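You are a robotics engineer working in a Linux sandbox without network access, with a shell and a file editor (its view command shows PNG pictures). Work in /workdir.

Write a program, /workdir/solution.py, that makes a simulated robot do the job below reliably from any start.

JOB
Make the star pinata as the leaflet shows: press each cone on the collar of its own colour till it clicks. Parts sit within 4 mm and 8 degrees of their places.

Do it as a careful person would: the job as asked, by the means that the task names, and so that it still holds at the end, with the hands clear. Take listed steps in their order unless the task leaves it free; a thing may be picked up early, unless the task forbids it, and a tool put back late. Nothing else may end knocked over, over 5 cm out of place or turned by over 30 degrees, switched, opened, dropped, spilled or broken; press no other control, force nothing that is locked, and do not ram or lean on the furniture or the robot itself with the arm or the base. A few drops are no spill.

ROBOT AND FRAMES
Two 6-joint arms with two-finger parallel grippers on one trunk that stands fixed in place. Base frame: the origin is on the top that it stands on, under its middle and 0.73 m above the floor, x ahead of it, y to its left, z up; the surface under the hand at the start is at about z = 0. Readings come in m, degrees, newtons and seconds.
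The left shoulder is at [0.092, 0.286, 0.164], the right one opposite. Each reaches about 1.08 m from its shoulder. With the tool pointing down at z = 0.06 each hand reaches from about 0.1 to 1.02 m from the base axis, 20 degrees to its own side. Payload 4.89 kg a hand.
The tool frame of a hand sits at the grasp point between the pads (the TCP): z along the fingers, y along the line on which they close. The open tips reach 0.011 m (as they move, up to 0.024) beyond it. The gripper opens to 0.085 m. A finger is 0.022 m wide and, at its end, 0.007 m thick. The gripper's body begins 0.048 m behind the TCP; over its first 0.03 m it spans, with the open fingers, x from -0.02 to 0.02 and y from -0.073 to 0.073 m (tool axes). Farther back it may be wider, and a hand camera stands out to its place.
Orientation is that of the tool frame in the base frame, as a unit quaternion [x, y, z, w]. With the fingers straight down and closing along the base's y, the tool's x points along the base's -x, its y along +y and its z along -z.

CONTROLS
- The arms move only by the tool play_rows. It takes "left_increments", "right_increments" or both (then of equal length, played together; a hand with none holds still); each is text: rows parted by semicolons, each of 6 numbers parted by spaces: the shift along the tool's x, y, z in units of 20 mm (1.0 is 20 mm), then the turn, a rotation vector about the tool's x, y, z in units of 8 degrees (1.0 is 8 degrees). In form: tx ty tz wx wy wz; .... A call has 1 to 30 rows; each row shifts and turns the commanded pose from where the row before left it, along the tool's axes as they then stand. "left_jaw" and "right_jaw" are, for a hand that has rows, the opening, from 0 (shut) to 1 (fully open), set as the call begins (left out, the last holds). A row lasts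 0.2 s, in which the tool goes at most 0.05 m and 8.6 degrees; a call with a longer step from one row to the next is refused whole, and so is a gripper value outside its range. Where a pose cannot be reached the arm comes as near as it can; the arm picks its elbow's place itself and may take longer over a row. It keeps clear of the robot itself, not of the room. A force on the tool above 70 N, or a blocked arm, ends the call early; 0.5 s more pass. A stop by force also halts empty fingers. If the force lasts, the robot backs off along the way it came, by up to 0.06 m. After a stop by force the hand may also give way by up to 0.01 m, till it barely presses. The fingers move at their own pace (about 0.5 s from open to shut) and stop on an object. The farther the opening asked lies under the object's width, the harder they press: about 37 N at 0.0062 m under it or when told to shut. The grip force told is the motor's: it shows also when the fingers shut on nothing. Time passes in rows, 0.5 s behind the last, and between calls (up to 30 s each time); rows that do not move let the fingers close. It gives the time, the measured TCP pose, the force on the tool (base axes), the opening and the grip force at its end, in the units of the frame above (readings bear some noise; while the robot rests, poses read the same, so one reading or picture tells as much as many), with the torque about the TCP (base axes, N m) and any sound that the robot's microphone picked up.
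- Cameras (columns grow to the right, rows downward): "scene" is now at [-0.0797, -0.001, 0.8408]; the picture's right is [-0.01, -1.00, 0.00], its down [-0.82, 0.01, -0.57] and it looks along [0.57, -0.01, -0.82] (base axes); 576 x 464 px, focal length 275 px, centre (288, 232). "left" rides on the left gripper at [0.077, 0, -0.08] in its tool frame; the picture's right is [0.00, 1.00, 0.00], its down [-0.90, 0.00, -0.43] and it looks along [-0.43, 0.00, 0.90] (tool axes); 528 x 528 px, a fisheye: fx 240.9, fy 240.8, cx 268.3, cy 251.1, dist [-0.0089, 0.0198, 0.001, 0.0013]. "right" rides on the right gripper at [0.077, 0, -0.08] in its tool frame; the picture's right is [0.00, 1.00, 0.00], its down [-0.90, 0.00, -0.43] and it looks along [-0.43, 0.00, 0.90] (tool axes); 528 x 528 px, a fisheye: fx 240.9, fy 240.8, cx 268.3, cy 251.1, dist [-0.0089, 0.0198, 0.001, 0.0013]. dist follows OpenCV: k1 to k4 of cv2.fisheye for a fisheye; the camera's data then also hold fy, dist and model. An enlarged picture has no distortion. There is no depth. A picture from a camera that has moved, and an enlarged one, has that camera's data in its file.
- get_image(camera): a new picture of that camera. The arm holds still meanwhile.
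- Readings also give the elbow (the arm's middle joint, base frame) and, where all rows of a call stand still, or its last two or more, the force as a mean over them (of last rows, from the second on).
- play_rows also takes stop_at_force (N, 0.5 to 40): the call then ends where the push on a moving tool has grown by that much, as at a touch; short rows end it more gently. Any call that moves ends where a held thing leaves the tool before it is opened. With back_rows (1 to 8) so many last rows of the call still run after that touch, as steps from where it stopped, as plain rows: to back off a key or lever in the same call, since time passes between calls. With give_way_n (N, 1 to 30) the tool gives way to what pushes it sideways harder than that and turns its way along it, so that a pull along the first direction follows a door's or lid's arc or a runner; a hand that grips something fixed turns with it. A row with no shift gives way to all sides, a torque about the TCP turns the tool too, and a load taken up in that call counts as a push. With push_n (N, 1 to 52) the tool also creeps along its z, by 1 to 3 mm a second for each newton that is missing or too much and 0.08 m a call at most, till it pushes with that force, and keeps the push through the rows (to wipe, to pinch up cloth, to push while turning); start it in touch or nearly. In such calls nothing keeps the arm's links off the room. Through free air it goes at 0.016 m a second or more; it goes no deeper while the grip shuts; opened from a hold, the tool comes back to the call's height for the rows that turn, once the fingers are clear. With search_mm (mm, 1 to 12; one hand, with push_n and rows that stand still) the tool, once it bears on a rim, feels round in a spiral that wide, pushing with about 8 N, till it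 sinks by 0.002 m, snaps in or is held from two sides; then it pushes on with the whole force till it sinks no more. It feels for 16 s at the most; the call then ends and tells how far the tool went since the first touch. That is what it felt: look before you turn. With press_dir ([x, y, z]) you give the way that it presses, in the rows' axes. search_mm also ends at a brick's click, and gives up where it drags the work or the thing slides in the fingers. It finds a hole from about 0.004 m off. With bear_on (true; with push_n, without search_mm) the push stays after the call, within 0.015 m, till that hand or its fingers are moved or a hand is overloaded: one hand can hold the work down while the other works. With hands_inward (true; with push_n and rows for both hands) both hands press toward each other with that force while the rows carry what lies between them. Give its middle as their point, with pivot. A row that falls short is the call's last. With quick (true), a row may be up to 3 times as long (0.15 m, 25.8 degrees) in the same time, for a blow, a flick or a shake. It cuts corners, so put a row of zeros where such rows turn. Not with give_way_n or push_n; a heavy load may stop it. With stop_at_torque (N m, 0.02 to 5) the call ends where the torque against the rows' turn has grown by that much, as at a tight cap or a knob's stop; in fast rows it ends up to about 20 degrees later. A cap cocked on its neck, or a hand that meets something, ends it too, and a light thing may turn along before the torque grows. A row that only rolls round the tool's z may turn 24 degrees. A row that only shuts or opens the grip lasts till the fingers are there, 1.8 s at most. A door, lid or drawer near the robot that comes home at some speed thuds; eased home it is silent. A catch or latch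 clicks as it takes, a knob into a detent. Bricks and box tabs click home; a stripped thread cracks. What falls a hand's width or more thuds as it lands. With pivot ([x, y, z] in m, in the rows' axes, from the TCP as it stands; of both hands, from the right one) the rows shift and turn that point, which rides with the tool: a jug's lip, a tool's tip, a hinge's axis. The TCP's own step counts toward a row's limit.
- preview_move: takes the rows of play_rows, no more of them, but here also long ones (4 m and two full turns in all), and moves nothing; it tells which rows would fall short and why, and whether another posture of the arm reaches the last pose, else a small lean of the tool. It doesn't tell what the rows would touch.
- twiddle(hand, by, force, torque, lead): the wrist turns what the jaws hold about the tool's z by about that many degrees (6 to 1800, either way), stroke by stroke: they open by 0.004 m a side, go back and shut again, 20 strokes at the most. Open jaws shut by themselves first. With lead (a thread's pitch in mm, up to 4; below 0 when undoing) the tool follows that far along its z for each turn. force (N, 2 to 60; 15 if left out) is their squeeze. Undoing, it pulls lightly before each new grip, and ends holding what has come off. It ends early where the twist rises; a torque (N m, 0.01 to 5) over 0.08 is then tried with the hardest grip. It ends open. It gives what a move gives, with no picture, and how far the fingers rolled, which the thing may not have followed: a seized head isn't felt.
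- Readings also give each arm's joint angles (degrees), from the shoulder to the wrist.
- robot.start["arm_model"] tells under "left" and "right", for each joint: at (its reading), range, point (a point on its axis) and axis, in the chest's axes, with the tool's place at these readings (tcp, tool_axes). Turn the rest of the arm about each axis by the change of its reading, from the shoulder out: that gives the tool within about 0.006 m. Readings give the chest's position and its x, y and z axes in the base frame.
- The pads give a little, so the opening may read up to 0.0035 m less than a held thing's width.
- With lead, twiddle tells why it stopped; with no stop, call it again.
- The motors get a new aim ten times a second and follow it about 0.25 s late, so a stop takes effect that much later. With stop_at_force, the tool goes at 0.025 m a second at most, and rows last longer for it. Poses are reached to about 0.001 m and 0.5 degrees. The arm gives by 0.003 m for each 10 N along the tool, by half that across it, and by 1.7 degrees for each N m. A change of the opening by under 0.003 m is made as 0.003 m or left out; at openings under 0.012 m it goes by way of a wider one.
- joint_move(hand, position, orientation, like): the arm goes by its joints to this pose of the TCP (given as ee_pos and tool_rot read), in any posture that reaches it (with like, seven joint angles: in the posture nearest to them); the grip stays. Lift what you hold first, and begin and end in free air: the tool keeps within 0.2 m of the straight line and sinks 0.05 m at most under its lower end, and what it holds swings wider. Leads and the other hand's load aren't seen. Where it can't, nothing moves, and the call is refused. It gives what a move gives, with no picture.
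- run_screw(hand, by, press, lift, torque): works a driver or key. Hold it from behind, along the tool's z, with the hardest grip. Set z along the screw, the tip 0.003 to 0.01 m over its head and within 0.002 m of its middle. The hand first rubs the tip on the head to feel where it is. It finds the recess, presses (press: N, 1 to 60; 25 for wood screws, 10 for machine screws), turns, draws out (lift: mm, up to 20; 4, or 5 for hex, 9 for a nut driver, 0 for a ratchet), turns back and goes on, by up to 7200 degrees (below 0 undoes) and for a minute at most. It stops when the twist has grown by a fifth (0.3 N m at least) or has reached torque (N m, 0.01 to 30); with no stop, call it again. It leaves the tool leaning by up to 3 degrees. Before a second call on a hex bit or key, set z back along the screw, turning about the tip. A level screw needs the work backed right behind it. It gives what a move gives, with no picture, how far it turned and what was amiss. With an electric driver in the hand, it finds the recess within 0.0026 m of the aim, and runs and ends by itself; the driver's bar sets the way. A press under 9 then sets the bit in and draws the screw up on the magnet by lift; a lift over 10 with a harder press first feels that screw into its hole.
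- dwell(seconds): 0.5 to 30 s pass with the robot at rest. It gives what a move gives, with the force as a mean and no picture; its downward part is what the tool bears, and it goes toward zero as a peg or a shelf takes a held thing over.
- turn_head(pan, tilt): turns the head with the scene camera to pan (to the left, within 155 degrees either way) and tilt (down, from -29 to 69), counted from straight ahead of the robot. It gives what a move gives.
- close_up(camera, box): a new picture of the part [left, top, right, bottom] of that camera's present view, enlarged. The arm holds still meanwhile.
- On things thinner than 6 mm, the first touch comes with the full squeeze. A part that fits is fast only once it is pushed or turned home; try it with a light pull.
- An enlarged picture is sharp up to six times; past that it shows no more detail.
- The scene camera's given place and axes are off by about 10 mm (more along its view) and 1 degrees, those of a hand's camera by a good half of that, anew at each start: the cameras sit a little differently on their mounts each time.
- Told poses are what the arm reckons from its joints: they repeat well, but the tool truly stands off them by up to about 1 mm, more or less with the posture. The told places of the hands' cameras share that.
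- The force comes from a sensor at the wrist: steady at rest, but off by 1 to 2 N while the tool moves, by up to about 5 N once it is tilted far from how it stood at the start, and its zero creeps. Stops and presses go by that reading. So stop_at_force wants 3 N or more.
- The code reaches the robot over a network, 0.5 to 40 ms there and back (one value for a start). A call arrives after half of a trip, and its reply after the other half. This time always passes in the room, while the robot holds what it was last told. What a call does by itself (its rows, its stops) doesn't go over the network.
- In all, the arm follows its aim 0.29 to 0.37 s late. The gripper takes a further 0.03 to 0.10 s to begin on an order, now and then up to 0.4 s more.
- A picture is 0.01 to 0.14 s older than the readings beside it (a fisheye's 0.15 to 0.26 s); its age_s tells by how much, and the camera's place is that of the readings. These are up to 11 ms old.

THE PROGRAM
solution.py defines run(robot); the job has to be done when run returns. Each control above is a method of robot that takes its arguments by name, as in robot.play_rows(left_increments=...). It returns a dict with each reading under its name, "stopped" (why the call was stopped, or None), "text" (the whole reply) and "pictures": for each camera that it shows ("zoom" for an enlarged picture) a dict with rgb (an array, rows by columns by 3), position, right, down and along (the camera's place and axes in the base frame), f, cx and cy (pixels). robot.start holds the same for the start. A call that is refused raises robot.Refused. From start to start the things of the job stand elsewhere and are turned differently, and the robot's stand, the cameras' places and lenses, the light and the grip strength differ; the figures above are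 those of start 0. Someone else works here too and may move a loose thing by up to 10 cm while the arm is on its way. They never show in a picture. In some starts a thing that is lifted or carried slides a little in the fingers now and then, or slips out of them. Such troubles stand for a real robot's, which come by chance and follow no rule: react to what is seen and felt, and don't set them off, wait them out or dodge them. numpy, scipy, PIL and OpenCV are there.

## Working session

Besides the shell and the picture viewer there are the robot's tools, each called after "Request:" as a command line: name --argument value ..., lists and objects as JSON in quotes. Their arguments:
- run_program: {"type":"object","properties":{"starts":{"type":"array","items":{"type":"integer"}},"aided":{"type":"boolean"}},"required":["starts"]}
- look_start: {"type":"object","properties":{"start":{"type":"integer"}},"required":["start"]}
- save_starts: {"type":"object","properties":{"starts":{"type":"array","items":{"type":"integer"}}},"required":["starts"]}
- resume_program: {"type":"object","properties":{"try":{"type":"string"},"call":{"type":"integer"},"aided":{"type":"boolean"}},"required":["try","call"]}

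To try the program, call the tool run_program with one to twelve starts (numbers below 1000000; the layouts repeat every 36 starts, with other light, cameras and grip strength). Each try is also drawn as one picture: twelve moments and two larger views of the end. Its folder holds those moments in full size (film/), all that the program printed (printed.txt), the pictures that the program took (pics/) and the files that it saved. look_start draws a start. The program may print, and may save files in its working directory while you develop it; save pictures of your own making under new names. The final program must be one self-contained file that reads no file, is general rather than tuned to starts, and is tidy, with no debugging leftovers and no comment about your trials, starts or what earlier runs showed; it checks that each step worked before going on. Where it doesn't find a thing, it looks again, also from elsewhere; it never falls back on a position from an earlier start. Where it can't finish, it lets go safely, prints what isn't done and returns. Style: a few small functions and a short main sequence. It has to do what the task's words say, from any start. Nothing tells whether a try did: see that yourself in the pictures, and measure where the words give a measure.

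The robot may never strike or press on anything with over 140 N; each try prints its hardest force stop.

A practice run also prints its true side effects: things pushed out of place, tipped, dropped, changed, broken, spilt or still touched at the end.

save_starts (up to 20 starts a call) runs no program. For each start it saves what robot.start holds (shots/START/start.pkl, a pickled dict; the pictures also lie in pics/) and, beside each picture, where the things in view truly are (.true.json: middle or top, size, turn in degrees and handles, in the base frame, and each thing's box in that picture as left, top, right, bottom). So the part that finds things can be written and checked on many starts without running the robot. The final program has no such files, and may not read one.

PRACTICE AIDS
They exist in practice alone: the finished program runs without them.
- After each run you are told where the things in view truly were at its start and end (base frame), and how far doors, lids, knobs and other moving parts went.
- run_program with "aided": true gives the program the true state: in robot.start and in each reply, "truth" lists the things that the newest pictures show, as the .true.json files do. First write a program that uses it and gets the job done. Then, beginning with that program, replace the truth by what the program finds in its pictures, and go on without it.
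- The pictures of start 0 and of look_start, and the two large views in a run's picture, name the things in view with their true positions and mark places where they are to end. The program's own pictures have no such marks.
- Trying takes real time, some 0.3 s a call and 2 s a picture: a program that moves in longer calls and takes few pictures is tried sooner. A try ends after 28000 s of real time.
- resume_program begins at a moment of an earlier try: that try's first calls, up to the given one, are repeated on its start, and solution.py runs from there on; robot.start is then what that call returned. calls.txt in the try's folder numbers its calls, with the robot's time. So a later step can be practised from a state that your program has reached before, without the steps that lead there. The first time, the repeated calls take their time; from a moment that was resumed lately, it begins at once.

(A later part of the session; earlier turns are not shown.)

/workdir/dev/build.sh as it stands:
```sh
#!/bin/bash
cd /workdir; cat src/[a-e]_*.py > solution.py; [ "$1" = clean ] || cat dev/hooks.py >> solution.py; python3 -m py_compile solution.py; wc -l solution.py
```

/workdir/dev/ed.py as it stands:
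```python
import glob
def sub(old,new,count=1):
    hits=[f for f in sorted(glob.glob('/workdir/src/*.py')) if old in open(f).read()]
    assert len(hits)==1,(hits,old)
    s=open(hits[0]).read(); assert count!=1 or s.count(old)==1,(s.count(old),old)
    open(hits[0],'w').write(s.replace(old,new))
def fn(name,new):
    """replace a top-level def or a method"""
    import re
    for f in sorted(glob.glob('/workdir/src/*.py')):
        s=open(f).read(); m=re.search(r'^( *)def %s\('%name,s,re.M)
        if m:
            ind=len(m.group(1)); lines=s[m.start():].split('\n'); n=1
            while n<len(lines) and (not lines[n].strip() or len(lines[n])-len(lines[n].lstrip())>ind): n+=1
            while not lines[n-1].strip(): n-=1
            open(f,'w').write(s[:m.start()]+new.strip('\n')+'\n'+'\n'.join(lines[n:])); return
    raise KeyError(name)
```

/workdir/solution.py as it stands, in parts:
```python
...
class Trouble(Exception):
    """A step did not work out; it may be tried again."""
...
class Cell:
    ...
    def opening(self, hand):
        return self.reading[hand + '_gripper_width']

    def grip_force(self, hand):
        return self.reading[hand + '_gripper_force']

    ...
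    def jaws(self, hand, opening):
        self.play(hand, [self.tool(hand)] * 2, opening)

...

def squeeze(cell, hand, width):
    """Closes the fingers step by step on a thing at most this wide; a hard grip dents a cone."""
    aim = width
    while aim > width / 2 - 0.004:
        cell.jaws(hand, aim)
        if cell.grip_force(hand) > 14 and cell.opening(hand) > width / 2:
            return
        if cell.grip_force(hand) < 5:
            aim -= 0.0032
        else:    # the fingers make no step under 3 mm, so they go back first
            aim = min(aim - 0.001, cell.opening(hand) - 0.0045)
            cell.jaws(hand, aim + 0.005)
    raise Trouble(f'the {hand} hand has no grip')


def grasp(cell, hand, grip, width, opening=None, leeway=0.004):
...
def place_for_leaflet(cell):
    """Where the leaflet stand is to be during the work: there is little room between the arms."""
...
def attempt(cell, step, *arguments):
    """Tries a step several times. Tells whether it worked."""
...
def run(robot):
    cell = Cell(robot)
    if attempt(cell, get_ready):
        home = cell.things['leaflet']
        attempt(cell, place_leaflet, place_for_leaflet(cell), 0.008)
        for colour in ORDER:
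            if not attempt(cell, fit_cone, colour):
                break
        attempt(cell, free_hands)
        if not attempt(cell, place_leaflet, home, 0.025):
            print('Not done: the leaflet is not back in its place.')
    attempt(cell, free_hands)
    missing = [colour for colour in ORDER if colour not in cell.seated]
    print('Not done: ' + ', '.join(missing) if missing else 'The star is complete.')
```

View /workdir/runs/030_start1004/film.png

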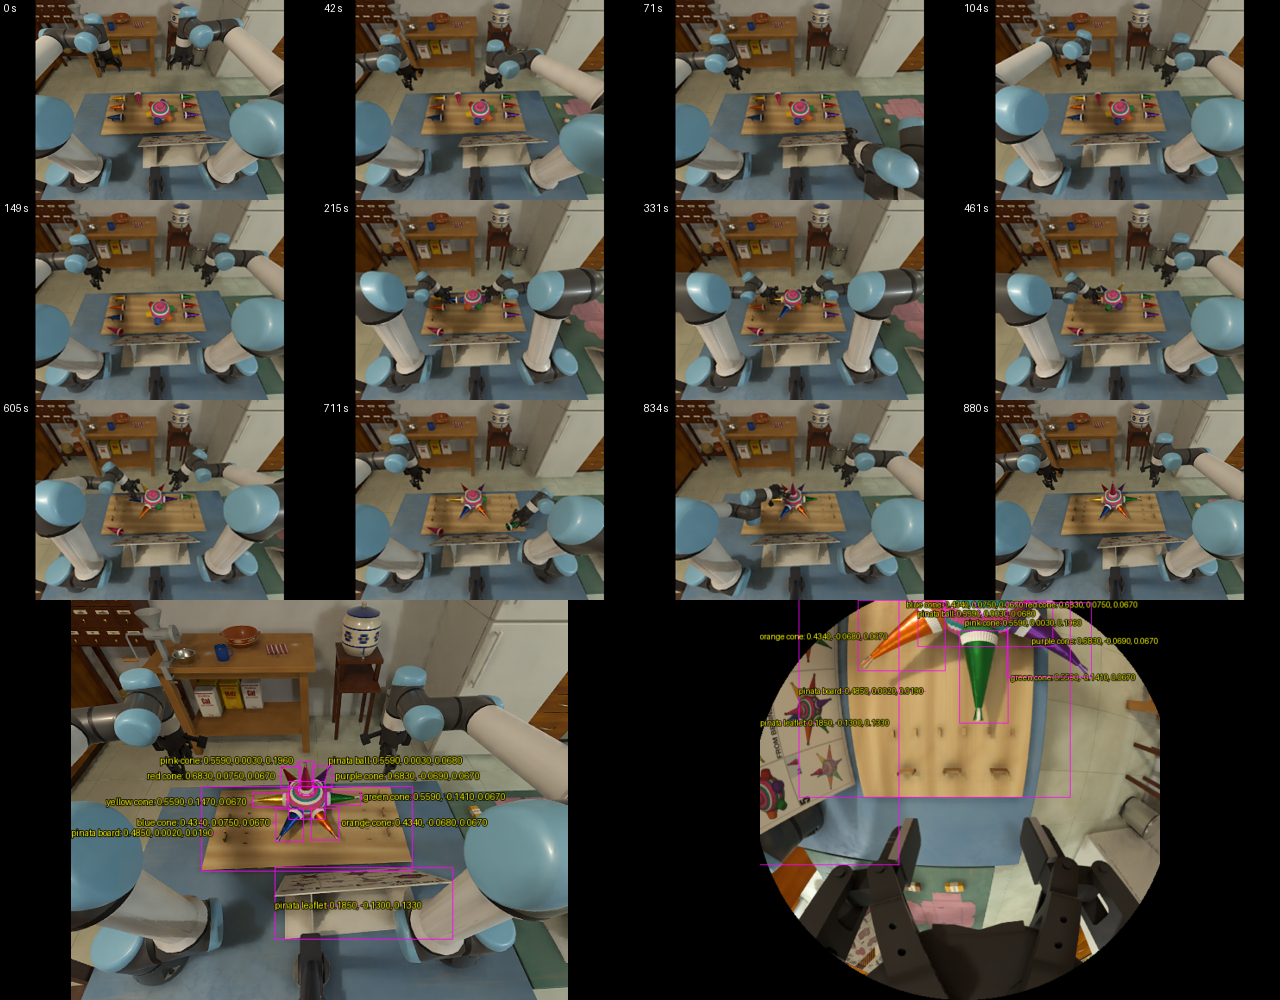

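Request:
run_program --starts '[1012,1013,1014,1015,1016,1017,1018,1019,1020,1021,1022,1023]' --aided false

```text
start 1012: the program ran to its end; ended at 628 s after 347 calls; force stops 0; side effects: none; picture: runs/031_start1012/film.png
truly, at the start (base frame, m): pinata ball middle [0.606, 0.127, 0.068], turned 74.0 degrees; red cone middle [0.565, -0.241, 0.037], turned 90.0 degrees; yellow cone middle [0.655, 0.345, 0.037], turned 90.0 degrees; blue cone middle [0.475, 0.345, 0.037], turned 90.0 degrees; orange cone middle [0.565, 0.345, 0.037], turned 90.0 degrees; green cone middle [0.655, -0.241, 0.037], turned 90.0 degrees; purple cone middle [0.475, -0.241, 0.037], turned 90.0 degrees; pink cone middle [0.346, 0.332, 0.022], turned -21.0 degrees; pinata leaflet middle [0.212, 0.022, 0.133], turned 88.0 degrees; pinata board middle [0.535, 0.052, 0.019], turned 90.0 degrees
truly, at the end (base frame, m): pinata ball middle [0.61, 0.056, 0.068], turned 30.0 degrees; red cone middle [0.735, 0.127, 0.067], turned -60.0 degrees; yellow cone middle [0.611, 0.2, 0.067], turned 180.0 degrees; blue cone middle [0.486, 0.128, 0.067], turned -120.0 degrees; orange cone middle [0.485, -0.015, 0.067], turned -60.0 degrees; green cone middle [0.609, -0.088, 0.067], turned 180.0 degrees; purple cone middle [0.734, -0.017, 0.067], turned -120.0 degrees; pink cone middle [0.61, 0.056, 0.196], turned 140.0 degrees; coconut bar middle [0.56, -0.641, 0.009], turned 5.0 degrees; milk fudge middle [0.42, -0.651, 0.009], turned -4.0 degrees; pinata board middle [0.535, 0.052, 0.019], turned 90.0 degrees; pink gift box right inner wall middle [0.53, -0.718, 0.001], turned to 0.0 degrees (shut 90.0, open 0.0)
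truly, parts that move: pink gift box right inner wall turns from 90 (shut) to 0 (open) degrees: 0 at the start, 0 to 0 on the way, 0 at the end
The star is complete.

start 1013: the program ran to its end; ended at 719 s after 393 calls; force stops 0; side effects: none; picture: runs/031_start1013/film.png
truly, at the start (base frame, m): pinata ball middle [0.505, -0.071, 0.068], turned 19.0 degrees; red cone middle [0.565, -0.291, 0.037], turned 90.0 degrees; yellow cone middle [0.656, 0.295, 0.036], turned 180.0 degrees; blue cone middle [0.475, 0.295, 0.037], turned 90.0 degrees; orange cone middle [0.565, 0.295, 0.037], turned 90.0 degrees; green cone middle [0.655, -0.291, 0.037], turned 90.0 degrees; purple cone middle [0.475, -0.291, 0.037], turned 90.0 degrees; pink cone middle [0.652, 0.174, 0.028], turned 154.0 degrees; pinata board middle [0.535, 0.002, 0.019], turned 90.0 degrees
truly, at the end (base frame, m): pinata ball middle [0.61, 0.003, 0.068], turned 29.0 degrees; red cone middle [0.736, 0.073, 0.067], turned -61.0 degrees; yellow cone middle [0.612, 0.147, 0.067], turned 179.0 degrees; blue cone middle [0.487, 0.077, 0.067], turned 58.0 degrees; orange cone middle [0.484, -0.067, 0.067], turned 119.0 degrees; green cone middle [0.608, -0.141, 0.067], turned 179.0 degrees; purple cone middle [0.733, -0.071, 0.067], turned -121.0 degrees; pink cone middle [0.61, 0.003, 0.196], turned 134.0 degrees; coconut bar middle [0.56, -0.691, 0.009], turned 5.0 degrees; milk fudge middle [0.42, -0.701, 0.009], turned -4.0 degrees
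Trouble: the right hand did not get there (stopped in row 3 (left hand): the held thing left the tool; the commanded pose is now the measured one)
The star is complete.

start 1014: the program ran to its end; ended at 738 s after 378 calls; force stops 0; side effects: none; picture: runs/031_start1014/film.png
truly, at the start (base frame, m): pinata ball middle [0.568, 0.022, 0.068], turned -70.0 degrees; red cone middle [0.565, -0.241, 0.037], turned 90.0 degrees; yellow cone middle [0.655, 0.345, 0.037], turned 90.0 degrees; blue cone middle [0.474, 0.345, 0.037], turned 1.0 degrees; orange cone middle [0.565, 0.345, 0.037], turned 90.0 degrees; green cone middle [0.655, -0.241, 0.037], turned 90.0 degrees; purple cone middle [0.475, -0.241, 0.037], turned 90.0 degrees; pink cone middle [0.514, 0.233, 0.028], turned 60.0 degrees; pinata board middle [0.535, 0.052, 0.019], turned 90.0 degrees
truly, at the end (base frame, m): pinata ball middle [0.609, 0.052, 0.068], turned 29.0 degrees; red cone middle [0.734, 0.122, 0.067], turned 119.0 degrees; yellow cone middle [0.611, 0.196, 0.067], turned -1.0 degrees; blue cone middle [0.485, 0.126, 0.067], turned -121.0 degrees; orange cone middle [0.483, -0.018, 0.067], turned 119.0 degrees; green cone middle [0.607, -0.091, 0.067], turned 179.0 degrees; purple cone middle [0.732, -0.021, 0.067], turned -121.0 degrees; pink cone middle [0.609, 0.052, 0.196], turned 165.0 degrees; coconut bar middle [0.56, -0.641, 0.009], turned 5.0 degrees; pinata board middle [0.535, 0.052, 0.019], turned 90.0 degrees; milk fudge middle [0.42, -0.651, 0.009], turned -4.0 degrees; pink gift box right inner wall middle [0.53, -0.718, 0.001], turned to 0.0 degrees (shut 90.0, open 0.0); pinata leaflet middle [0.202, 0.11, 0.133], turned 83.0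 degrees
truly, parts that move: pink gift box right inner wall turns from 90 (shut) to 0 (open) degrees: 0 at the start, 0 to 0 on the way, 0 at the end
The star is complete.

start 1015: the program ran to its end; ended at 794 s after 430 calls; force stops 0; side effects: none; picture: runs/031_start1015/film.png
truly, at the start (base frame, m): pinata ball middle [0.47, 0.009, 0.068], turned -62.0 degrees; red cone middle [0.565, -0.241, 0.037], turned 90.0 degrees; yellow cone middle [0.655, 0.345, 0.037], turned 90.0 degrees; blue cone middle [0.475, 0.345, 0.037], turned 90.0 degrees; orange cone middle [0.565, 0.345, 0.037], turned 90.0 degrees; green cone middle [0.655, -0.241, 0.037], turned 90.0 degrees; purple cone middle [0.475, -0.241, 0.037], turned 90.0 degrees; pink cone middle [0.649, 0.209, 0.026], turned -16.0 degrees; pinata board middle [0.535, 0.052, 0.019], turned 90.0 degrees
truly, at the end (base frame, m): pinata ball middle [0.608, 0.051, 0.068], turned 29.0 degrees; red cone middle [0.733, 0.121, 0.067], turned 119.0 degrees; yellow cone middle [0.61, 0.195, 0.067], turned 179.0 degrees; blue cone middle [0.484, 0.125, 0.067], turned 58.0 degrees; orange cone middle [0.482, -0.018, 0.067], turned -61.0 degrees; green cone middle [0.605, -0.092, 0.067], turned -1.0 degrees; purple cone middle [0.731, -0.023, 0.067], turned 59.0 degrees; pink cone middle [0.608, 0.051, 0.196], turned -136.0 degrees; pinata board middle [0.535, 0.052, 0.019], turned 90.0 degrees
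truly, parts that move: pink gift box right inner wall turns from 90 (shut) to 0 (open) degrees: 0 at the start, 0 to 0 on the way, 0 at the end
Trouble: the left hand did not get there (stopped in row 17 (left hand): the held thing left the tool; the commanded pose is now the measured one)
The star is complete.

start 1016: the program ran to its end; ended at 810 s after 432 calls; force stops 0; side effects: none; picture: runs/031_start1016/film.png
truly, at the start (base frame, m): pinata ball middle [0.519, -0.045, 0.068], turned 68.0 degrees; red cone middle [0.565, -0.241, 0.037], turned 90.0 degrees; yellow cone middle [0.655, 0.345, 0.037], turned 90.0 degrees; blue cone middle [0.475, 0.345, 0.037], turned 90.0 degrees; orange cone middle [0.565, 0.345, 0.037], turned 90.0 degrees; green cone middle [0.655, -0.241, 0.037], turned 90.0 degrees; purple cone middle [0.475, -0.241, 0.037], turned 90.0 degrees; pink cone middle [0.689, 0.209, 0.025], turned 175.0 degrees; pinata board middle [0.535, 0.052, 0.019], turned 90.0 degrees; pinata leaflet middle [0.199, 0.03, 0.133], turned 102.0 degrees
truly, at the end (base frame, m): pinata ball middle [0.609, 0.052, 0.068], turned 29.0 degrees; red cone middle [0.735, 0.122, 0.067], turned 119.0 degrees; yellow cone middle [0.611, 0.196, 0.067], turned 179.0 degrees; blue cone middle [0.486, 0.125, 0.067], turned -121.0 degrees; orange cone middle [0.484, -0.019, 0.067], turned -61.0 degrees; green cone middle [0.608, -0.092, 0.067], turned -1.0 degrees; purple cone middle [0.733, -0.021, 0.067], turned 59.0 degrees; pink cone middle [0.609, 0.052, 0.196], turned 171.0 degrees; pinata board middle [0.535, 0.052, 0.019], turned 90.0 degrees; coconut bar middle [0.56, -0.641, 0.009], turned 5.0 degrees; milk fudge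 middle [0.42, -0.651, 0.009], turned -4.0 degrees; pink gift box right inner wall middle [0.53, -0.718, 0.001], turned to 0.0 degrees (shut 90.0, open 0.0); pinata leaflet middle [0.199, 0.031, 0.133], turned 102.0 degrees
truly, parts that move: pink gift box right inner wall turns from 90 (shut) to 0 (open) degrees: 0 at the start, 0 to 0 on the way, 0 at the end
The star is complete.

start 1017: the program ran to its end; ended at 746 s after 399 calls; force stops 0; side effects: none; picture: runs/031_start1017/film.png
truly, at the start (base frame, m): pinata ball middle [0.621, -0.083, 0.068], turned -113.0 degrees; red cone middle [0.565, -0.341, 0.037], turned 90.0 degrees; yellow cone middle [0.655, 0.245, 0.037], turned 90.0 degrees; blue cone middle [0.475, 0.245, 0.037], turned 90.0 degrees; orange cone middle [0.565, 0.245, 0.037], turned 90.0 degrees; green cone middle [0.655, -0.341, 0.037], turned 90.0 degrees; purple cone middle [0.475, -0.341, 0.037], turned 90.0 degrees; pink cone middle [0.555, 0.092, 0.027], turned -44.0 degrees; pinata board middle [0.535, -0.048, 0.019], turned 90.0 degrees
truly, at the end (base frame, m): pinata ball middle [0.61, -0.047, 0.068], turned 29.0 degrees; red cone middle [0.737, 0.022, 0.067], turned -61.0 degrees; yellow cone middle [0.614, 0.097, 0.067], turned -1.0 degrees; blue cone middle [0.488, 0.028, 0.067], turned 55.0 degrees; orange cone middle [0.484, -0.116, 0.067], turned 119.0 degrees; green cone middle [0.607, -0.191, 0.067], turned 179.0 degrees; purple cone middle [0.733, -0.122, 0.067], turned -121.0 degrees; pink cone middle [0.61, -0.047, 0.196], turned 150.0 degrees; pinata board middle [0.535, -0.048, 0.019], turned 90.0 degrees; coconut bar middle [0.56, -0.741, 0.009], turned 5.0 degrees
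The star is complete.

start 1018: the program ran to its end; ended at 879 s after 462 calls; force stops 0; side effects: none; picture: runs/031_start1018/film.png
truly, at the start (base frame, m): pinata ball middle [0.515, 0.001, 0.068], turned -102.0 degrees; red cone middle [0.565, -0.241, 0.037], turned 90.0 degrees; yellow cone middle [0.655, 0.345, 0.037], turned 90.0 degrees; blue cone middle [0.475, 0.345, 0.037], turned 90.0 degrees; orange cone middle [0.565, 0.345, 0.037], turned 90.0 degrees; green cone middle [0.655, -0.241, 0.037], turned 90.0 degrees; purple cone middle [0.475, -0.241, 0.037], turned 90.0 degrees; pink cone middle [0.342, 0.014, 0.022], turned 103.0 degrees; pinata board middle [0.535, 0.052, 0.019], turned 90.0 degrees
truly, at the end (base frame, m): pinata ball middle [0.61, 0.052, 0.068], turned 27.0 degrees; red cone middle [0.738, 0.117, 0.067], turned -63.0 degrees; yellow cone middle [0.617, 0.196, 0.067], turned -3.0 degrees; blue cone middle [0.489, 0.13, 0.067], turned 57.0 degrees; orange cone middle [0.482, -0.014, 0.067], turned 117.0 degrees; green cone middle [0.603, -0.092, 0.067], turned 177.0 degrees; purple cone middle [0.731, -0.026, 0.067], turned -123.0 degrees; pink cone middle [0.61, 0.052, 0.196], turned -153.0 degrees; pinata board middle [0.535, 0.052, 0.019], turned 90.0 degrees; coconut bar middle [0.56, -0.641, 0.009], turned 5.0 degrees; milk fudge middle [0.42, -0.651, 0.009], turned -4.0 degrees
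truly, parts that move: pink gift box right inner wall turns from 90 (shut) to 0 (open) degrees: 0 at the start, 0 to 0 on the way, 0 at the end
Trouble: the right hand has no grip
Trouble: the right hand did not get there (stopped in row 9 (right hand): the held thing left the tool; the commanded pose is now the measured one)
The star is complete.

start 1019: the program ran to its end; ended at 756 s after 412 calls; force stops 0; side effects: none; picture: runs/031_start1019/film.png
truly, at the start (base frame, m): pinata ball middle [0.522, 0.011, 0.068], turned -111.0 degrees; red cone middle [0.565, -0.341, 0.037], turned 90.0 degrees; yellow cone middle [0.655, 0.245, 0.037], turned 90.0 degrees; blue cone middle [0.475, 0.245, 0.037], turned 90.0 degrees; orange cone middle [0.565, 0.245, 0.037], turned 90.0 degrees; green cone middle [0.655, -0.341, 0.037], turned 90.0 degrees; purple cone middle [0.475, -0.341, 0.037], turned 90.0 degrees; pink cone middle [0.37, 0.309, 0.023], turned 153.0 degrees; pinata board middle [0.535, -0.048, 0.019], turned 90.0 degrees
truly, at the end (base frame, m): pinata ball middle [0.609, -0.047, 0.068], turned 30.0 degrees; red cone middle [0.734, 0.026, 0.067], turned 120.0 degrees; yellow cone middle [0.609, 0.097, 0.067], turned -180.0 degrees; blue cone middle [0.484, 0.024, 0.067], turned -120.0 degrees; orange cone middle [0.485, -0.119, 0.067], turned -60.0 degrees; green cone middle [0.61, -0.191, 0.067], turned -179.0 degrees; purple cone middle [0.734, -0.118, 0.067], turned 60.0 degrees; pink cone middle [0.609, -0.047, 0.196], turned 120.0 degrees; pinata board middle [0.535, -0.048, 0.019], turned 90.0 degrees; coconut bar middle [0.56, -0.741, 0.009], turned 5.0 degrees
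The star is complete.

start 1020: the program ran to its end; ended at 744 s after 399 calls; force stops 0; side effects: none; picture: runs/031_start1020/film.png
truly, at the start (base frame, m): pinata ball middle [0.58, 0.026, 0.068], turned -148.0 degrees; red cone middle [0.515, -0.291, 0.037], turned 90.0 degrees; yellow cone middle [0.605, 0.295, 0.037], turned 90.0 degrees; blue cone middle [0.425, 0.295, 0.037], turned 90.0 degrees; orange cone middle [0.515, 0.295, 0.037], turned 90.0 degrees; green cone middle [0.605, -0.291, 0.037], turned 90.0 degrees; purple cone middle [0.425, -0.291, 0.037], turned 90.0 degrees; pink cone middle [0.366, 0.13, 0.027], turned -91.0 degrees; pinata board middle [0.485, 0.002, 0.019], turned 90.0 degrees
truly, at the end (base frame, m): pinata ball middle [0.561, 0.004, 0.068], turned 30.0 degrees; red cone middle [0.685, 0.076, 0.067], turned -60.0 degrees; yellow cone middle [0.561, 0.148, 0.067], turned 0.0 degrees; blue cone middle [0.436, 0.075, 0.067], turned 58.0 degrees; orange cone middle [0.437, -0.068, 0.067], turned 120.0 degrees; green cone middle [0.562, -0.14, 0.067], turned -180.0 degrees; purple cone middle [0.686, -0.067, 0.067], turned -120.0 degrees; pink cone middle [0.561, 0.004, 0.196], turned 156.0 degrees; pinata board middle [0.485, 0.002, 0.019], turned 90.0 degrees
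Trouble: the right hand has no grip
The star is complete.

start 1021: the program ran to its end; ended at 784 s after 425 calls; force stops 0; side effects: none; picture: runs/031_start1021/film.png
truly, at the start (base frame, m): pinata ball middle [0.429, -0.042, 0.068], turned -9.0 degrees; red cone middle [0.515, -0.291, 0.037], turned 90.0 degrees; yellow cone middle [0.605, 0.295, 0.037], turned 90.0 degrees; blue cone middle [0.425, 0.295, 0.037], turned 90.0 degrees; orange cone middle [0.515, 0.295, 0.037], turned 90.0 degrees; green cone middle [0.605, -0.291, 0.037], turned 90.0 degrees; purple cone middle [0.425, -0.291, 0.037], turned 90.0 degrees; pink cone middle [0.324, 0.139, 0.024], turned 31.0 degrees; pinata board middle [0.485, 0.002, 0.019], turned 90.0 degrees
truly, at the end (base frame, m): pinata ball middle [0.56, 0.002, 0.068], turned 30.0 degrees; red cone middle [0.684, 0.073, 0.067], turned 120.0 degrees; yellow cone middle [0.56, 0.145, 0.067], turned -180.0 degrees; blue cone middle [0.435, 0.074, 0.067], turned -120.0 degrees; orange cone middle [0.435, -0.07, 0.067], turned -60.0 degrees; green cone middle [0.56, -0.142, 0.067], turned 0.0 degrees; purple cone middle [0.684, -0.07, 0.067], turned 60.0 degrees; pink cone middle [0.56, 0.002, 0.196], turned 135.0 degrees; pinata board middle [0.485, 0.002, 0.019], turned 90.0 degrees
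The star is complete.

start 1022: the program ran to its end; ended at 792 s after 423 calls; force stops 0; side effects: none; picture: runs/031_start1022/film.png
truly, at the start (base frame, m): pinata ball middle [0.435, 0.043, 0.068], turned -126.0 degrees; red cone middle [0.565, -0.241, 0.037], turned 90.0 degrees; yellow cone middle [0.655, 0.345, 0.037], turned 90.0 degrees; blue cone middle [0.475, 0.345, 0.037], turned 90.0 degrees; orange cone middle [0.565, 0.345, 0.037], turned 90.0 degrees; green cone middle [0.655, -0.241, 0.037], turned 90.0 degrees; purple cone middle [0.475, -0.241, 0.037], turned 90.0 degrees; pink cone middle [0.396, 0.207, 0.027], turned -95.0 degrees; pinata board middle [0.535, 0.052, 0.019], turned 90.0 degrees
truly, at the end (base frame, m): pinata ball middle [0.609, 0.052, 0.068], turned 28.0 degrees; red cone middle [0.736, 0.12, 0.067], turned 118.0 degrees; yellow cone middle [0.613, 0.196, 0.067], turned 178.0 degrees; blue cone middle [0.487, 0.128, 0.067], turned -121.0 degrees; orange cone middle [0.482, -0.016, 0.067], turned -62.0 degrees; green cone middle [0.605, -0.092, 0.067], turned -2.0 degrees; purple cone middle [0.731, -0.023, 0.067], turned 58.0 degrees; pink cone middle [0.609, 0.052, 0.196], turned 169.0 degrees; coconut bar middle [0.56, -0.641, 0.009], turned 5.0 degrees; pinata board middle [0.535, 0.052, 0.019], turned 90.0 degrees; milk fudge middle [0.42, -0.651, 0.009], turned -4.0 degrees; pink gift box right inner wall middle [0.53, -0.718, 0.001], turned to 0.0 degrees (shut 90.0, open 0.0)
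truly, parts that move: pink gift box right inner wall turns from 90 (shut) to 0 (open) degrees: 0 at the start, 0 to 0 on the way, 0 at the end
Trouble: the left hand has no grip
The star is complete.

start 1023: the program ran to its end; ended at 766 s after 417 calls; force stops 0; side effects: none; picture: runs/031_start1023/film.png
truly, at the start (base frame, m): pinata ball middle [0.63, 0.039, 0.068], turned -102.0 degrees; red cone middle [0.565, -0.341, 0.037], turned 90.0 degrees; yellow cone middle [0.655, 0.245, 0.037], turned 90.0 degrees; blue cone middle [0.475, 0.245, 0.037], turned 90.0 degrees; orange cone middle [0.565, 0.245, 0.037], turned 90.0 degrees; green cone middle [0.655, -0.341, 0.037], turned 90.0 degrees; purple cone middle [0.475, -0.341, 0.037], turned 90.0 degrees; pink cone middle [0.469, 0.126, 0.027], turned 123.0 degrees; pinata board middle [0.535, -0.048, 0.019], turned 90.0 degrees
truly, at the end (base frame, m): pinata ball middle [0.607, -0.048, 0.068], turned 29.0 degrees; red cone middle [0.733, 0.021, 0.067], turned -61.0 degrees; yellow cone middle [0.61, 0.096, 0.067], turned -1.0 degrees; blue cone middle [0.484, 0.026, 0.067], turned 59.0 degrees; orange cone middle [0.481, -0.118, 0.067], turned 119.0 degrees; green cone middle [0.604, -0.192, 0.067], turned 179.0 degrees; purple cone middle [0.73, -0.122, 0.067], turned -121.0 degrees; pink cone middle [0.607, -0.048, 0.196], turned 150.0 degrees; pinata board middle [0.535, -0.048, 0.019], turned 90.0 degrees
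The star is complete.
```

```bash
cd /workdir && cp solution.py solution_030.py && head -5 runs/031_start1020/calls.txt; python3 - <<'E'
import glob,os,re
for r in ('030_start1009','031_start1018','031_start1020','031_start1022','031_start1013'):
    C=[l.split() for l in open(f'runs/{r}/calls.txt') if l[0].isdigit()]
    # long runs of short play_rows right after a close_up = squeeze without end
    s=''.join('p' if c[3]=='play_rows' else 'C' if c[3]=='close_up' else 'G' for c in C)
    print(r,len(C)); print(' '.join('%d:%s'%(m.start()+1,len(m.group(0))) for m in re.finditer('p+',s)))
    print([os.path.basename(f)[:-4] for f in sorted(glob.glob(f'runs/{r}/pics/*.png'))][:12])
E
```

```text
1 0.0 s get_image
2 4.7 s play_rows
3 9.0 s play_rows
4 9.0 s close_up
5 14.8 s get_image
030_start1009 422
2:2 6:2 9:1 11:1 13:3 17:1 19:1 21:1 24:11 37:1 39:13 53:14 68:1 70:9 80:7 88:7 96:1 98:14 113:6 120:1 122:8 131:6 138:7 146:1 148:1 150:14 165:6 172:1 174:8 183:7 191:7 199:1 201:14 216:6 223:1 225:6 232:7 240:1 242:14 257:6 264:1 266:8 275:7 283:7 291:1 293:12 306:6 313:1 315:8 324:7 332:11 345:1 347:7 355:6 362:1 364:12 377:6 384:1 386:6 393:2 397:11 409:1 411:11
['000_left', '000_right', '000_scene', '001_scene', '005_zoom', '006_zoom', '011_zoom', '013_zoom', '016_zoom', '021_zoom', '024_zoom', '026_zoom']
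031_start1018 462
2:2 6:2 9:1 11:1 13:3 17:1 19:1 21:1 24:11 37:2 40:21 62:15 78:1 80:12 93:9 103:11 115:1 117:13 131:6 138:1 140:12 153:9 163:9 173:1 175:13 189:6 196:1 198:10 209:7 217:9 227:1 229:14 244:6 251:1 253:6 260:9 270:1 272:14 287:6 294:1 296:10 307:9 317:9 327:1 329:13 343:6 350:1 352:10 363:6 370:9 380:1 382:1 384:14 399:6 406:1 408:11 421:1 423:7 431:2 435:11 447:2 450:12
['000_left', '000_right', '000_scene', '001_scene', '005_zoom', '006_zoom', '011_zoom', '013_zoom', '016_zoom', '021_zoom', '024_zoom', '026_zoom']
031_start1020 399
2:2 8:2 11:1 13:1 15:3 19:1 21:1 23:1 26:14 42:2 45:12 58:14 73:1 75:8 84:7 92:7 100:1 102:12 115:6 122:1 124:8 133:7 141:7 149:1 151:13 165:6 172:1 174:8 183:7 191:7 199:1 201:12 214:6 221:1 223:7 231:7 239:1 241:12 254:6 261:1 263:9 273:7 281:5 287:1 289:13 303:6 310:1 312:8 321:7 329:5 335:1 337:1 339:12 352:6 359:1 361:6 368:2 372:9 382:2 385:13 399:1
['000_left', '000_right', '000_scene', '001_scene', '005_zoom', '006_left', '008_right', '009_zoom', '013_zoom', '016_zoom', '018_zoom', '024_zoom']
031_start1022 423
2:2 6:2 9:1 11:1 13:3 17:1 19:1 21:1 24:13 38:10 50:1 52:18 71:11 83:7 91:7 99:1 101:1 103:14 118:6 125:1 127:10 138:9 148:9 158:1 160:14 175:6 182:1 184:10 195:7 203:9 213:1 215:14 230:6 237:1 239:6 246:7 254:1 256:14 271:6 278:1 280:10 291:9 301:7 309:1 311:13 325:6 332:1 334:8 343:6 350:9 360:1 362:13 376:6 383:1 385:8 394:2 398:10 409:1 411:11 423:1
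['000_left', '000_right', '000_scene', '001_scene', '005_zoom', '006_zoom', '011_zoom', '013_zoom', '016_zoom', '021_zoom', '024_zoom', '026_zoom']
031_start1013 393
2:2 6:2 9:1 11:1 13:3 17:1 19:1 21:1 24:10 36:2 39:15 55:10 66:7 74:9 84:1 86:1 88:14 103:6 110:1 112:8 121:7 129:7 137:1 139:1 141:14 156:6 163:1 165:8 174:7 182:9 192:1 194:1 196:13 210:6 217:1 219:7 227:5 233:1 235:13 249:6 256:1 258:8 267:9 277:1 279:6 286:5 292:1 294:1 296:14 311:6 318:1 320:9 330:7 338:5 344:1 346:13 360:6 367:1 369:5 375:2 379:12 392:1
['000_left', '000_right', '000_scene', '001_scene', '005_zoom', '006_zoom', '011_zoom', '013_zoom', '016_zoom', '021_zoom', '024_zoom', '026_zoom']
```

```bash
cd /workdir && dev/build.sh
```

```text
1203 solution.py
```

Request:
run_program --starts '[1013,1018,1020,1022]' --aided true

```text
start 1013: the program ran to its end; ended at 696 s after 375 calls; force stops 0; side effects: none; picture: runs/032_start1013/film.png
truly, at the start (base frame, m): pinata ball middle [0.505, -0.071, 0.068], turned 19.0 degrees; red cone middle [0.565, -0.291, 0.037], turned 90.0 degrees; yellow cone middle [0.656, 0.295, 0.036], turned 180.0 degrees; blue cone middle [0.475, 0.295, 0.037], turned 90.0 degrees; orange cone middle [0.565, 0.295, 0.037], turned 90.0 degrees; green cone middle [0.655, -0.291, 0.037], turned 90.0 degrees; purple cone middle [0.475, -0.291, 0.037], turned 90.0 degrees; pink cone middle [0.652, 0.174, 0.028], turned 154.0 degrees; pinata board middle [0.535, 0.002, 0.019], turned 90.0 degrees
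truly, at the end (base frame, m): pinata ball middle [0.611, 0.004, 0.068], turned 30.0 degrees; red cone middle [0.735, 0.076, 0.067], turned -60.0 degrees; yellow cone middle [0.611, 0.148, 0.067], turned 180.0 degrees; blue cone middle [0.486, 0.077, 0.067], turned 59.0 degrees; orange cone middle [0.486, -0.067, 0.067], turned 120.0 degrees; green cone middle [0.61, -0.14, 0.067], turned 180.0 degrees; purple cone middle [0.735, -0.068, 0.067], turned -120.0 degrees; pink cone middle [0.611, 0.004, 0.196], turned 127.0 degrees; coconut bar middle [0.56, -0.691, 0.009], turned 5.0 degrees; milk fudge middle [0.42, -0.701, 0.009], turned -4.0 degrees
The star is complete.

start 1018: the program ran to its end; ended at 853 s after 453 calls; force stops 0; side effects: none; picture: runs/032_start1018/film.png
truly, at the start (base frame, m): pinata ball middle [0.515, 0.001, 0.068], turned -102.0 degrees; red cone middle [0.565, -0.241, 0.037], turned 90.0 degrees; yellow cone middle [0.655, 0.345, 0.037], turned 90.0 degrees; blue cone middle [0.475, 0.345, 0.037], turned 90.0 degrees; orange cone middle [0.565, 0.345, 0.037], turned 90.0 degrees; green cone middle [0.655, -0.241, 0.037], turned 90.0 degrees; purple cone middle [0.475, -0.241, 0.037], turned 90.0 degrees; pink cone middle [0.342, 0.014, 0.022], turned 103.0 degrees; pinata board middle [0.535, 0.052, 0.019], turned 90.0 degrees
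truly, at the end (base frame, m): pinata ball middle [0.61, 0.052, 0.068], turned 29.0 degrees; red cone middle [0.735, 0.122, 0.067], turned -61.0 degrees; yellow cone middle [0.612, 0.196, 0.067], turned -1.0 degrees; blue cone middle [0.486, 0.126, 0.067], turned 59.0 degrees; orange cone middle [0.484, -0.018, 0.067], turned 119.0 degrees; green cone middle [0.608, -0.092, 0.067], turned 179.0 degrees; purple cone middle [0.733, -0.022, 0.067], turned -121.0 degrees; pink cone middle [0.61, 0.052, 0.196], turned -151.0 degrees; coconut bar middle [0.56, -0.641, 0.009], turned 5.0 degrees; pinata board middle [0.535, 0.052, 0.019], turned 90.0 degrees; milk fudge middle [0.42, -0.651, 0.009], turned -4.0 degrees
truly, parts that move: pink gift box right inner wall turns from 90 (shut) to 0 (open) degrees: 0 at the start, 0 to 0 on the way, 0 at the end
Trouble: the right hand did not get there (stopped in row 17 (right hand): the held thing left the tool; the commanded pose is now the measured one)
Trouble: the right hand did not get there (stopped in row 7 (right hand): the held thing left the tool; the commanded pose is now the measured one)
The star is complete.

start 1020: the program ran to its end; ended at 689 s after 375 calls; force stops 0; side effects: none; picture: runs/032_start1020/film.png
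truly, at the start (base frame, m): pinata ball middle [0.58, 0.026, 0.068], turned -148.0 degrees; red cone middle [0.515, -0.291, 0.037], turned 90.0 degrees; yellow cone middle [0.605, 0.295, 0.037], turned 90.0 degrees; blue cone middle [0.425, 0.295, 0.037], turned 90.0 degrees; orange cone middle [0.515, 0.295, 0.037], turned 90.0 degrees; green cone middle [0.605, -0.291, 0.037], turned 90.0 degrees; purple cone middle [0.425, -0.291, 0.037], turned 90.0 degrees; pink cone middle [0.366, 0.13, 0.027], turned -91.0 degrees; pinata board middle [0.485, 0.002, 0.019], turned 90.0 degrees
truly, at the end (base frame, m): pinata ball middle [0.561, 0.004, 0.068], turned 29.0 degrees; red cone middle [0.687, 0.074, 0.067], turned -61.0 degrees; yellow cone middle [0.564, 0.148, 0.067], turned -1.0 degrees; blue cone middle [0.438, 0.078, 0.067], turned 58.0 degrees; orange cone middle [0.436, -0.066, 0.067], turned 119.0 degrees; green cone middle [0.559, -0.14, 0.067], turned 179.0 degrees; purple cone middle [0.685, -0.07, 0.067], turned -121.0 degrees; pink cone middle [0.561, 0.004, 0.196], turned 156.0 degrees; pinata board middle [0.485, 0.002, 0.019], turned 90.0 degrees; coconut bar middle [0.51, -0.691, 0.009], turned 5.0 degrees
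The star is complete.

start 1022: the program ran to its end; ended at 831 s after 446 calls; force stops 0; side effects: none; picture: runs/032_start1022/film.png
truly, at the start (base frame, m): pinata ball middle [0.435, 0.043, 0.068], turned -126.0 degrees; red cone middle [0.565, -0.241, 0.037], turned 90.0 degrees; yellow cone middle [0.655, 0.345, 0.037], turned 90.0 degrees; blue cone middle [0.475, 0.345, 0.037], turned 90.0 degrees; orange cone middle [0.565, 0.345, 0.037], turned 90.0 degrees; green cone middle [0.655, -0.241, 0.037], turned 90.0 degrees; purple cone middle [0.475, -0.241, 0.037], turned 90.0 degrees; pink cone middle [0.396, 0.207, 0.027], turned -95.0 degrees; pinata board middle [0.535, 0.052, 0.019], turned 90.0 degrees
truly, at the end (base frame, m): pinata ball middle [0.61, 0.051, 0.068], turned 29.0 degrees; red cone middle [0.736, 0.121, 0.067], turned 119.0 degrees; yellow cone middle [0.612, 0.195, 0.067], turned 179.0 degrees; blue cone middle [0.486, 0.126, 0.067], turned -118.0 degrees; orange cone middle [0.484, -0.018, 0.067], turned -61.0 degrees; green cone middle [0.607, -0.092, 0.067], turned -1.0 degrees; purple cone middle [0.733, -0.023, 0.067], turned 59.0 degrees; pink cone middle [0.61, 0.051, 0.196], turned 167.0 degrees; pinata board middle [0.535, 0.052, 0.019], turned 90.0 degrees; coconut bar middle [0.56, -0.641, 0.009], turned 5.0 degrees; milk fudge middle [0.42, -0.651, 0.009], turned -4.0 degrees; pink gift box right inner wall middle [0.53, -0.718, 0.001], turned to 0.0 degrees (shut 90.0, open 0.0)
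truly, parts that move: pink gift box right inner wall turns from 90 (shut) to 0 (open) degrees: 0 at the start, 0 to 0 on the way, 0 at the end
Trouble: the left hand has no grip
Trouble: the right hand has no grip
The star is complete.
```

```bash
cd /workdir && cp solution_030.py solution.py; grep -B5 -A12 "TROUBLE in grasp" runs/032_start1022/debug.txt | cut -c1-220; grep -B4 -A1 "held thing left" runs/032_start1018/debug.txt | cut -c1-160 | grep -v TROUBLE | head -30; grep -h squeeze runs/032_start10{20,22}/debug.txt | cut -c1-200 | head -24
```

```text
   55   spot p9 look_for leaflet [] (181,39,0) -3 
   55   spot p10 look_for leaflet [] (181,39,0) -3 
   55 carry_leaflet #23
   62 grasp left #25
   90   squeeze 2.0>2.9@14 3.4>2.9@14 -1.6>2.9@14 2.4>2.9@14 -2.6>2.9@14 1.4>2.9@15
   90   TROUBLE in grasp the left hand has no grip
   90   TROUBLE in carry_leaflet the left hand has no grip
   98   spot p11 look_for leaflet [] (181,39,0) -3 
   98 carry_leaflet #37
  103 grasp left #38
  110   squeeze 2.0>3.2@15
  110   width 0.0032 14.9 off (-0.3,0.5,-1.0) F [ 0.3  0.2 -0.8]
  123   spot p12 look_for leaflet [] (220,3,0) -0 
  123 fit_cone blue #48
  123   spot p13 look_for board [] (535,52,9) -0 err(0.0,0.0) yaw 0.0
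  123   spot p13 look_for pink [0.97] (391,215,29) -91 err(1.5,-1.9,1.4) tilt 98.9/99
  123 pick_up left pink #49
  129   spot p14 look_at pink [0.94] (389,215,29) -92 err(-0.3,-1.8,1.4) tilt 98.6/99
--
  165 hold_ball right blue #66
  165 turn_ball right #66
  169   spot p15 look_at ball [0.85] (436,42,68) -126 err(1.0,-1.2,0.3) yaw -0.4
  169 grasp right #68
  187   squeeze 46.0>46.1@0 42.8>43.2@0 39.6>40.0@0 36.4>36.0@0 33.2>33.1@0 30.0>30.1@0 26.8>27.2@0 23.6>23.9@0 20.4>20.0@0
  187   TROUBLE in grasp the right hand has no grip
  187   TROUBLE in turn_ball the right hand has no grip
  187   TROUBLE in hold_ball the right hand has no grip
  187   TROUBLE in fit_cone the right hand has no grip
  195 fit_cone blue #82
  195   spot p16 look_for board [] (535,52,9) -0 err(0.0,0.0) yaw 0.0
  195   spot p16 look_for pink [0.81] (389,327,29) 88 err(3.2,-2.3,1.0) tilt 101.1/99
  195 hold_ball right blue #83
  195 turn_ball right #83
  201   spot p17 look_at ball [0.84] (480,-8,68) -126 err(0.8,-1.3,0.5) yaw -0.3
  201 grasp right #85
  211   squeeze 46.0>46.4@1 42.8>46.4@12 46.8>46.8@0 41.8>46.4@17
  211   width 0.0464 16.6 off (-0.1,-0.2,-0.1) F [-1.1  0.6  0.3]
  726   squeeze 37.0>39.3@5 39.8>39.3@5 34.8>38.7@11 38.8>39.3@2 33.8>38.7@16
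  726   width 0.0387 15.5 off (-0.5,-0.0,-0.0) F [-0.7 -0.3  0.6]
  728   fit p58 measure_held pink 1.00 moved (0.4,-0.4,-3.4) (0.0,-1.9,-0.3) err(0.0,-1.1,-3.0) tilt 98.2/98
  728 line_up right #388
  728    #389 stopped in row 17 (right hand): the held thing left the tool {'heard': 'thud'}
  739 fit_cone pink #392
--
  757   squeeze 37.0>39.3@5 39.8>39.3@6 34.8>38.7@11 38.8>39.3@1 33.8>38.7@15
  757   width 0.0387 15.1 off (0.6,0.4,-0.6) F [-2.   0.6 -1. ]
  760   fit p62 measure_held pink 0.97 moved (0.8,0.7,-3.4) (-0.0,-1.8,-0.2) err(0.4,-0.9,-2.2) tilt 98.1/98
  760 line_up right #405
  760    #406 stopped in row 7 (right hand): the held thing left the tool {'heard': 'thud'}
  769 fit_cone pink #409
   78   squeeze 2.0>2.8@30
  115   squeeze 37.0>38.9@8 39.4>38.9@8 34.4>38.4@18
  144   squeeze 46.0>46.7@1 42.8>46.5@16
  169   squeeze 46.0>46.7@0 42.8>45.5@11 46.0>46.0@0 41.0>45.5@19
  184   squeeze 37.0>37.5@1 33.8>37.3@11 37.8>37.5@0 32.8>36.8@17
  235   squeeze 46.0>46.7@1 42.8>46.7@21
  260   squeeze 46.0>46.0@0 42.8>45.5@11 46.0>46.0@0 41.0>45.5@22
  274   squeeze 37.0>37.3@0 33.8>36.8@10 37.3>37.5@0 32.3>36.3@17
  325   squeeze 46.0>46.7@1 42.8>46.5@18
  346   squeeze 46.0>46.0@1 42.8>45.3@12 45.8>45.5@0 40.8>45.3@19
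  360   squeeze 37.0>37.5@0 33.8>36.3@8 36.8>36.3@8 31.8>36.1@18
  412   squeeze 46.0>46.5@0 42.8>43.9@10 44.4>44.4@0 39.4>43.9@19
  423   squeeze 37.0>38.4@1 33.8>37.5@14
  477   squeeze 46.0>46.7@3 42.8>46.7@22
  500   squeeze 46.0>46.0@0 42.8>45.3@9 45.8>45.3@9 40.8>45.3@19
  514   squeeze 37.0>37.5@2 33.8>37.3@14 37.8>38.0@1 32.8>37.3@18
  565   squeeze 46.0>46.7@2 42.8>46.7@22
  587   squeeze 46.0>46.0@0 42.8>44.9@8 45.4>44.9@8 40.4>44.9@22
  601   squeeze 37.0>38.0@0 33.8>37.3@13 37.8>38.0@0 32.8>37.3@18
  653   squeeze 37.0>38.9@5 39.4>38.9@5 34.4>38.4@17
   90   squeeze 2.0>2.9@14 3.4>2.9@14 -1.6>2.9@14 2.4>2.9@14 -2.6>2.9@14 1.4>2.9@15
  110   squeeze 2.0>3.2@15
  141   squeeze 37.0>37.6@0 33.8>34.0@1 30.6>33.7@10 34.2>33.7@10 29.2>33.7@14
  187   squeeze 46.0>46.1@0 42.8>43.2@0 39.6>40.0@0 36.4>36.0@0 33.2>33.1@0 30.0>30.1@0 26.8>27.2@0 23.6>23.9@0 20.4>20.0@0
```

```bash
cd /workdir && python3 - <<'E'
import glob,re
rows={}
for f in sorted(glob.glob('runs/0[23]*/debug.txt')):
    s=int(f.split('start')[1].split('/')[0]); T=open(f).read()
    leaf=[float(x) for x in re.findall(r'width 0\.00\d+ ([\d.]+)',T)]
    # force against depth under width for the ball collar
    P=[(float(w)-float(a),float(F)) for l in T.split('\n') if 'squeeze 46' in l for a,w,F in re.findall(r'([\d.]+)>([\d.]+)@(\d+)',l) if float(F)>5 and float(w)-float(a)>3]
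    if P:
        import numpy as np
        P=np.array(P); rows.setdefault(s,[[],[]]); rows[s][0]+=leaf; rows[s][1].append((np.median(P[:,1]/P[:,0]),P[:,1].max(),P[:,0].max()))
for s,(l,k) in sorted(rows.items(),key=lambda r:r[1][1][-1][0]): print(s,'leaflet',np.round(l[:4]),'N/mm %.1f maxF %.0f maxdepth %.1f'%k[-1])
E
grep -h squeeze runs/032_start1022/debug.txt | cut -c1-200 | tail -22
```

```text
9 leaflet [23. 23.] N/mm 2.3 maxF 16 maxdepth 7.2
49 leaflet [] N/mm 2.5 maxF 18 maxdepth 6.6
25 leaflet [26. 26.] N/mm 2.7 maxF 18 maxdepth 6.6
63 leaflet [21. 21. 21. 20.] N/mm 2.8 maxF 17 maxdepth 6.8
68 leaflet [23. 22.] N/mm 2.8 maxF 17 maxdepth 6.5
38 leaflet [26. 26.] N/mm 2.9 maxF 18 maxdepth 6.2
37 leaflet [23. 23. 22. 22.] N/mm 2.9 maxF 17 maxdepth 5.5
1018 leaflet [30. 29.] N/mm 2.9 maxF 18 maxdepth 5.7
8 leaflet [27. 28. 28. 28.] N/mm 3.1 maxF 18 maxdepth 5.6
73 leaflet [23. 23.] N/mm 3.1 maxF 17 maxdepth 5.6
11 leaflet [31. 31. 31. 31.] N/mm 3.1 maxF 19 maxdepth 5.6
30 leaflet [28. 28.] N/mm 3.3 maxF 18 maxdepth 5.6
65 leaflet [22. 22.] N/mm 3.3 maxF 17 maxdepth 5.0
66 leaflet [28. 29.] N/mm 3.3 maxF 19 maxdepth 5.5
55 leaflet [36. 36. 36. 36.] N/mm 3.4 maxF 18 maxdepth 5.3
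47 leaflet [28. 29. 28. 28.] N/mm 3.4 maxF 19 maxdepth 5.6
13 leaflet [24. 24. 24. 24.] N/mm 3.6 maxF 18 maxdepth 5.2
1022 leaflet [15. 34.] N/mm 3.6 maxF 18 maxdepth 5.2
28 leaflet [] N/mm 4.1 maxF 21 maxdepth 4.5
57 leaflet [34. 33.] N/mm 4.2 maxF 21 maxdepth 4.7
74 leaflet [35. 35.] N/mm 4.2 maxF 22 maxdepth 4.5
1013 leaflet [34.] N/mm 4.3 maxF 21 maxdepth 4.6
53 leaflet [37. 37. 36. 36.] N/mm 4.4 maxF 24 maxdepth 4.5
1020 leaflet [30.] N/mm 4.9 maxF 22 maxdepth 4.5
14 leaflet [33. 33.] N/mm 4.9 maxF 24 maxdepth 4.9
17 leaflet [39. 38.] N/mm 5.2 maxF 24 maxdepth 4.8
  141   squeeze 37.0>37.6@0 33.8>34.0@1 30.6>33.7@10 34.2>33.7@10 29.2>33.7@14
  187   squeeze 46.0>46.1@0 42.8>43.2@0 39.6>40.0@0 36.4>36.0@0 33.2>33.1@0 30.0>30.1@0 26.8>27.2@0 23.6>23.9@0 20.4>20.0@0
  211   squeeze 46.0>46.4@1 42.8>46.4@12 46.8>46.8@0 41.8>46.4@17
  236   squeeze 46.0>46.8@0 42.8>45.2@8 45.7>45.2@8 40.7>45.2@18
  250   squeeze 37.0>38.0@1 33.8>37.6@11 37.8>37.6@11 32.8>37.6@14
  308   squeeze 46.0>46.4@0 42.8>46.4@14 46.8>46.8@0 41.8>46.4@18
  332   squeeze 46.0>46.1@0 42.8>45.2@7 45.7>45.2@8 40.7>45.2@18
  349   squeeze 37.0>36.7@0 33.8>36.4@7 36.9>36.4@7 31.9>36.4@13 35.9>36.7@1 30.9>36.4@18
  406   squeeze 46.0>46.4@1 42.8>46.4@13 46.8>46.8@0 41.8>46.4@15
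  427   squeeze 46.0>46.4@3 42.8>46.4@14
  446   squeeze 46.0>46.1@0 42.8>44.8@7 45.3>44.8@6 40.3>44.8@18
  463   squeeze 37.0>37.6@0 33.8>36.4@7 36.9>36.4@8 31.9>36.0@14 35.9>36.7@2 30.9>36.0@17
  515   squeeze 46.0>46.4@0 42.8>44.8@5 39.6>44.8@17
  532   squeeze 37.0>37.3@1 33.8>36.4@6 36.9>36.4@6 31.9>36.4@13 35.9>36.7@1 30.9>36.4@17
  590   squeeze 46.0>46.4@2 42.8>46.4@13 46.8>46.8@0 41.8>46.4@18
  613   squeeze 46.0>45.5@0 42.8>45.5@7 46.0>45.5@7 41.0>45.5@15
  627   squeeze 37.0>37.6@0 33.8>36.7@10 37.2>36.7@10 32.2>36.7@14
  682   squeeze 46.0>46.8@0 42.8>46.8@13 46.8>46.8@0 41.8>46.8@17
  702   squeeze 46.0>46.1@0 42.8>44.8@4 39.6>44.8@17
  714   squeeze 37.0>37.3@0 33.8>36.4@5 30.6>35.6@19
  770   squeeze 37.0>38.9@6 39.4>38.9@7 34.4>38.9@13 38.4>39.2@0 33.4>38.3@15
  818   squeeze 2.0>2.9@34
```

```bash
cd /workdir && python3 - <<'E'
import sys; sys.path.insert(0,'/workdir/dev')
from ed import *
fn('squeeze','''
def squeeze(cell, hand, width):
    """Closes the fingers step by step on a thing at most this wide; a hard grip dents a cone."""
    aim = width
    cell.jaws(hand, aim)
    while cell.grip_force(hand) < 14 and aim > width / 2:
        if cell.grip_force(hand) < 5:
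            aim -= 0.0032
        else:    # the fingers make no step under 3 mm, so they go back first
            aim = min(aim - 0.001, cell.opening(hand) - 0.0045)
            cell.jaws(hand, aim + 0.005)
        cell.jaws(hand, aim)
    if cell.grip_force(hand) < 10 or cell.opening(hand) < width / 2:
        raise Trouble(f'the {hand} hand has no grip')
''')
sub("""        attempt(cell, place_leaflet, place_for_leaflet(cell), 0.008)
""","""        if not attempt(cell, place_leaflet, place_for_leaflet(cell), 0.008):
            print('The leaflet is not where the arms have the most room; they go round it.')
""")
sub("""    if attempt(cell, get_ready):
        home""","""    if attempt(cell, get_ready):
        home""")
E
dev/build.sh clean; grep -n -i "debug\|start [0-9]\|trial\|open(\|pickle\|truth" solution.py; rm -rf src_033; cp -r src src_033; cp solution.py solution_033.py
```

```text
1118 solution.py
```

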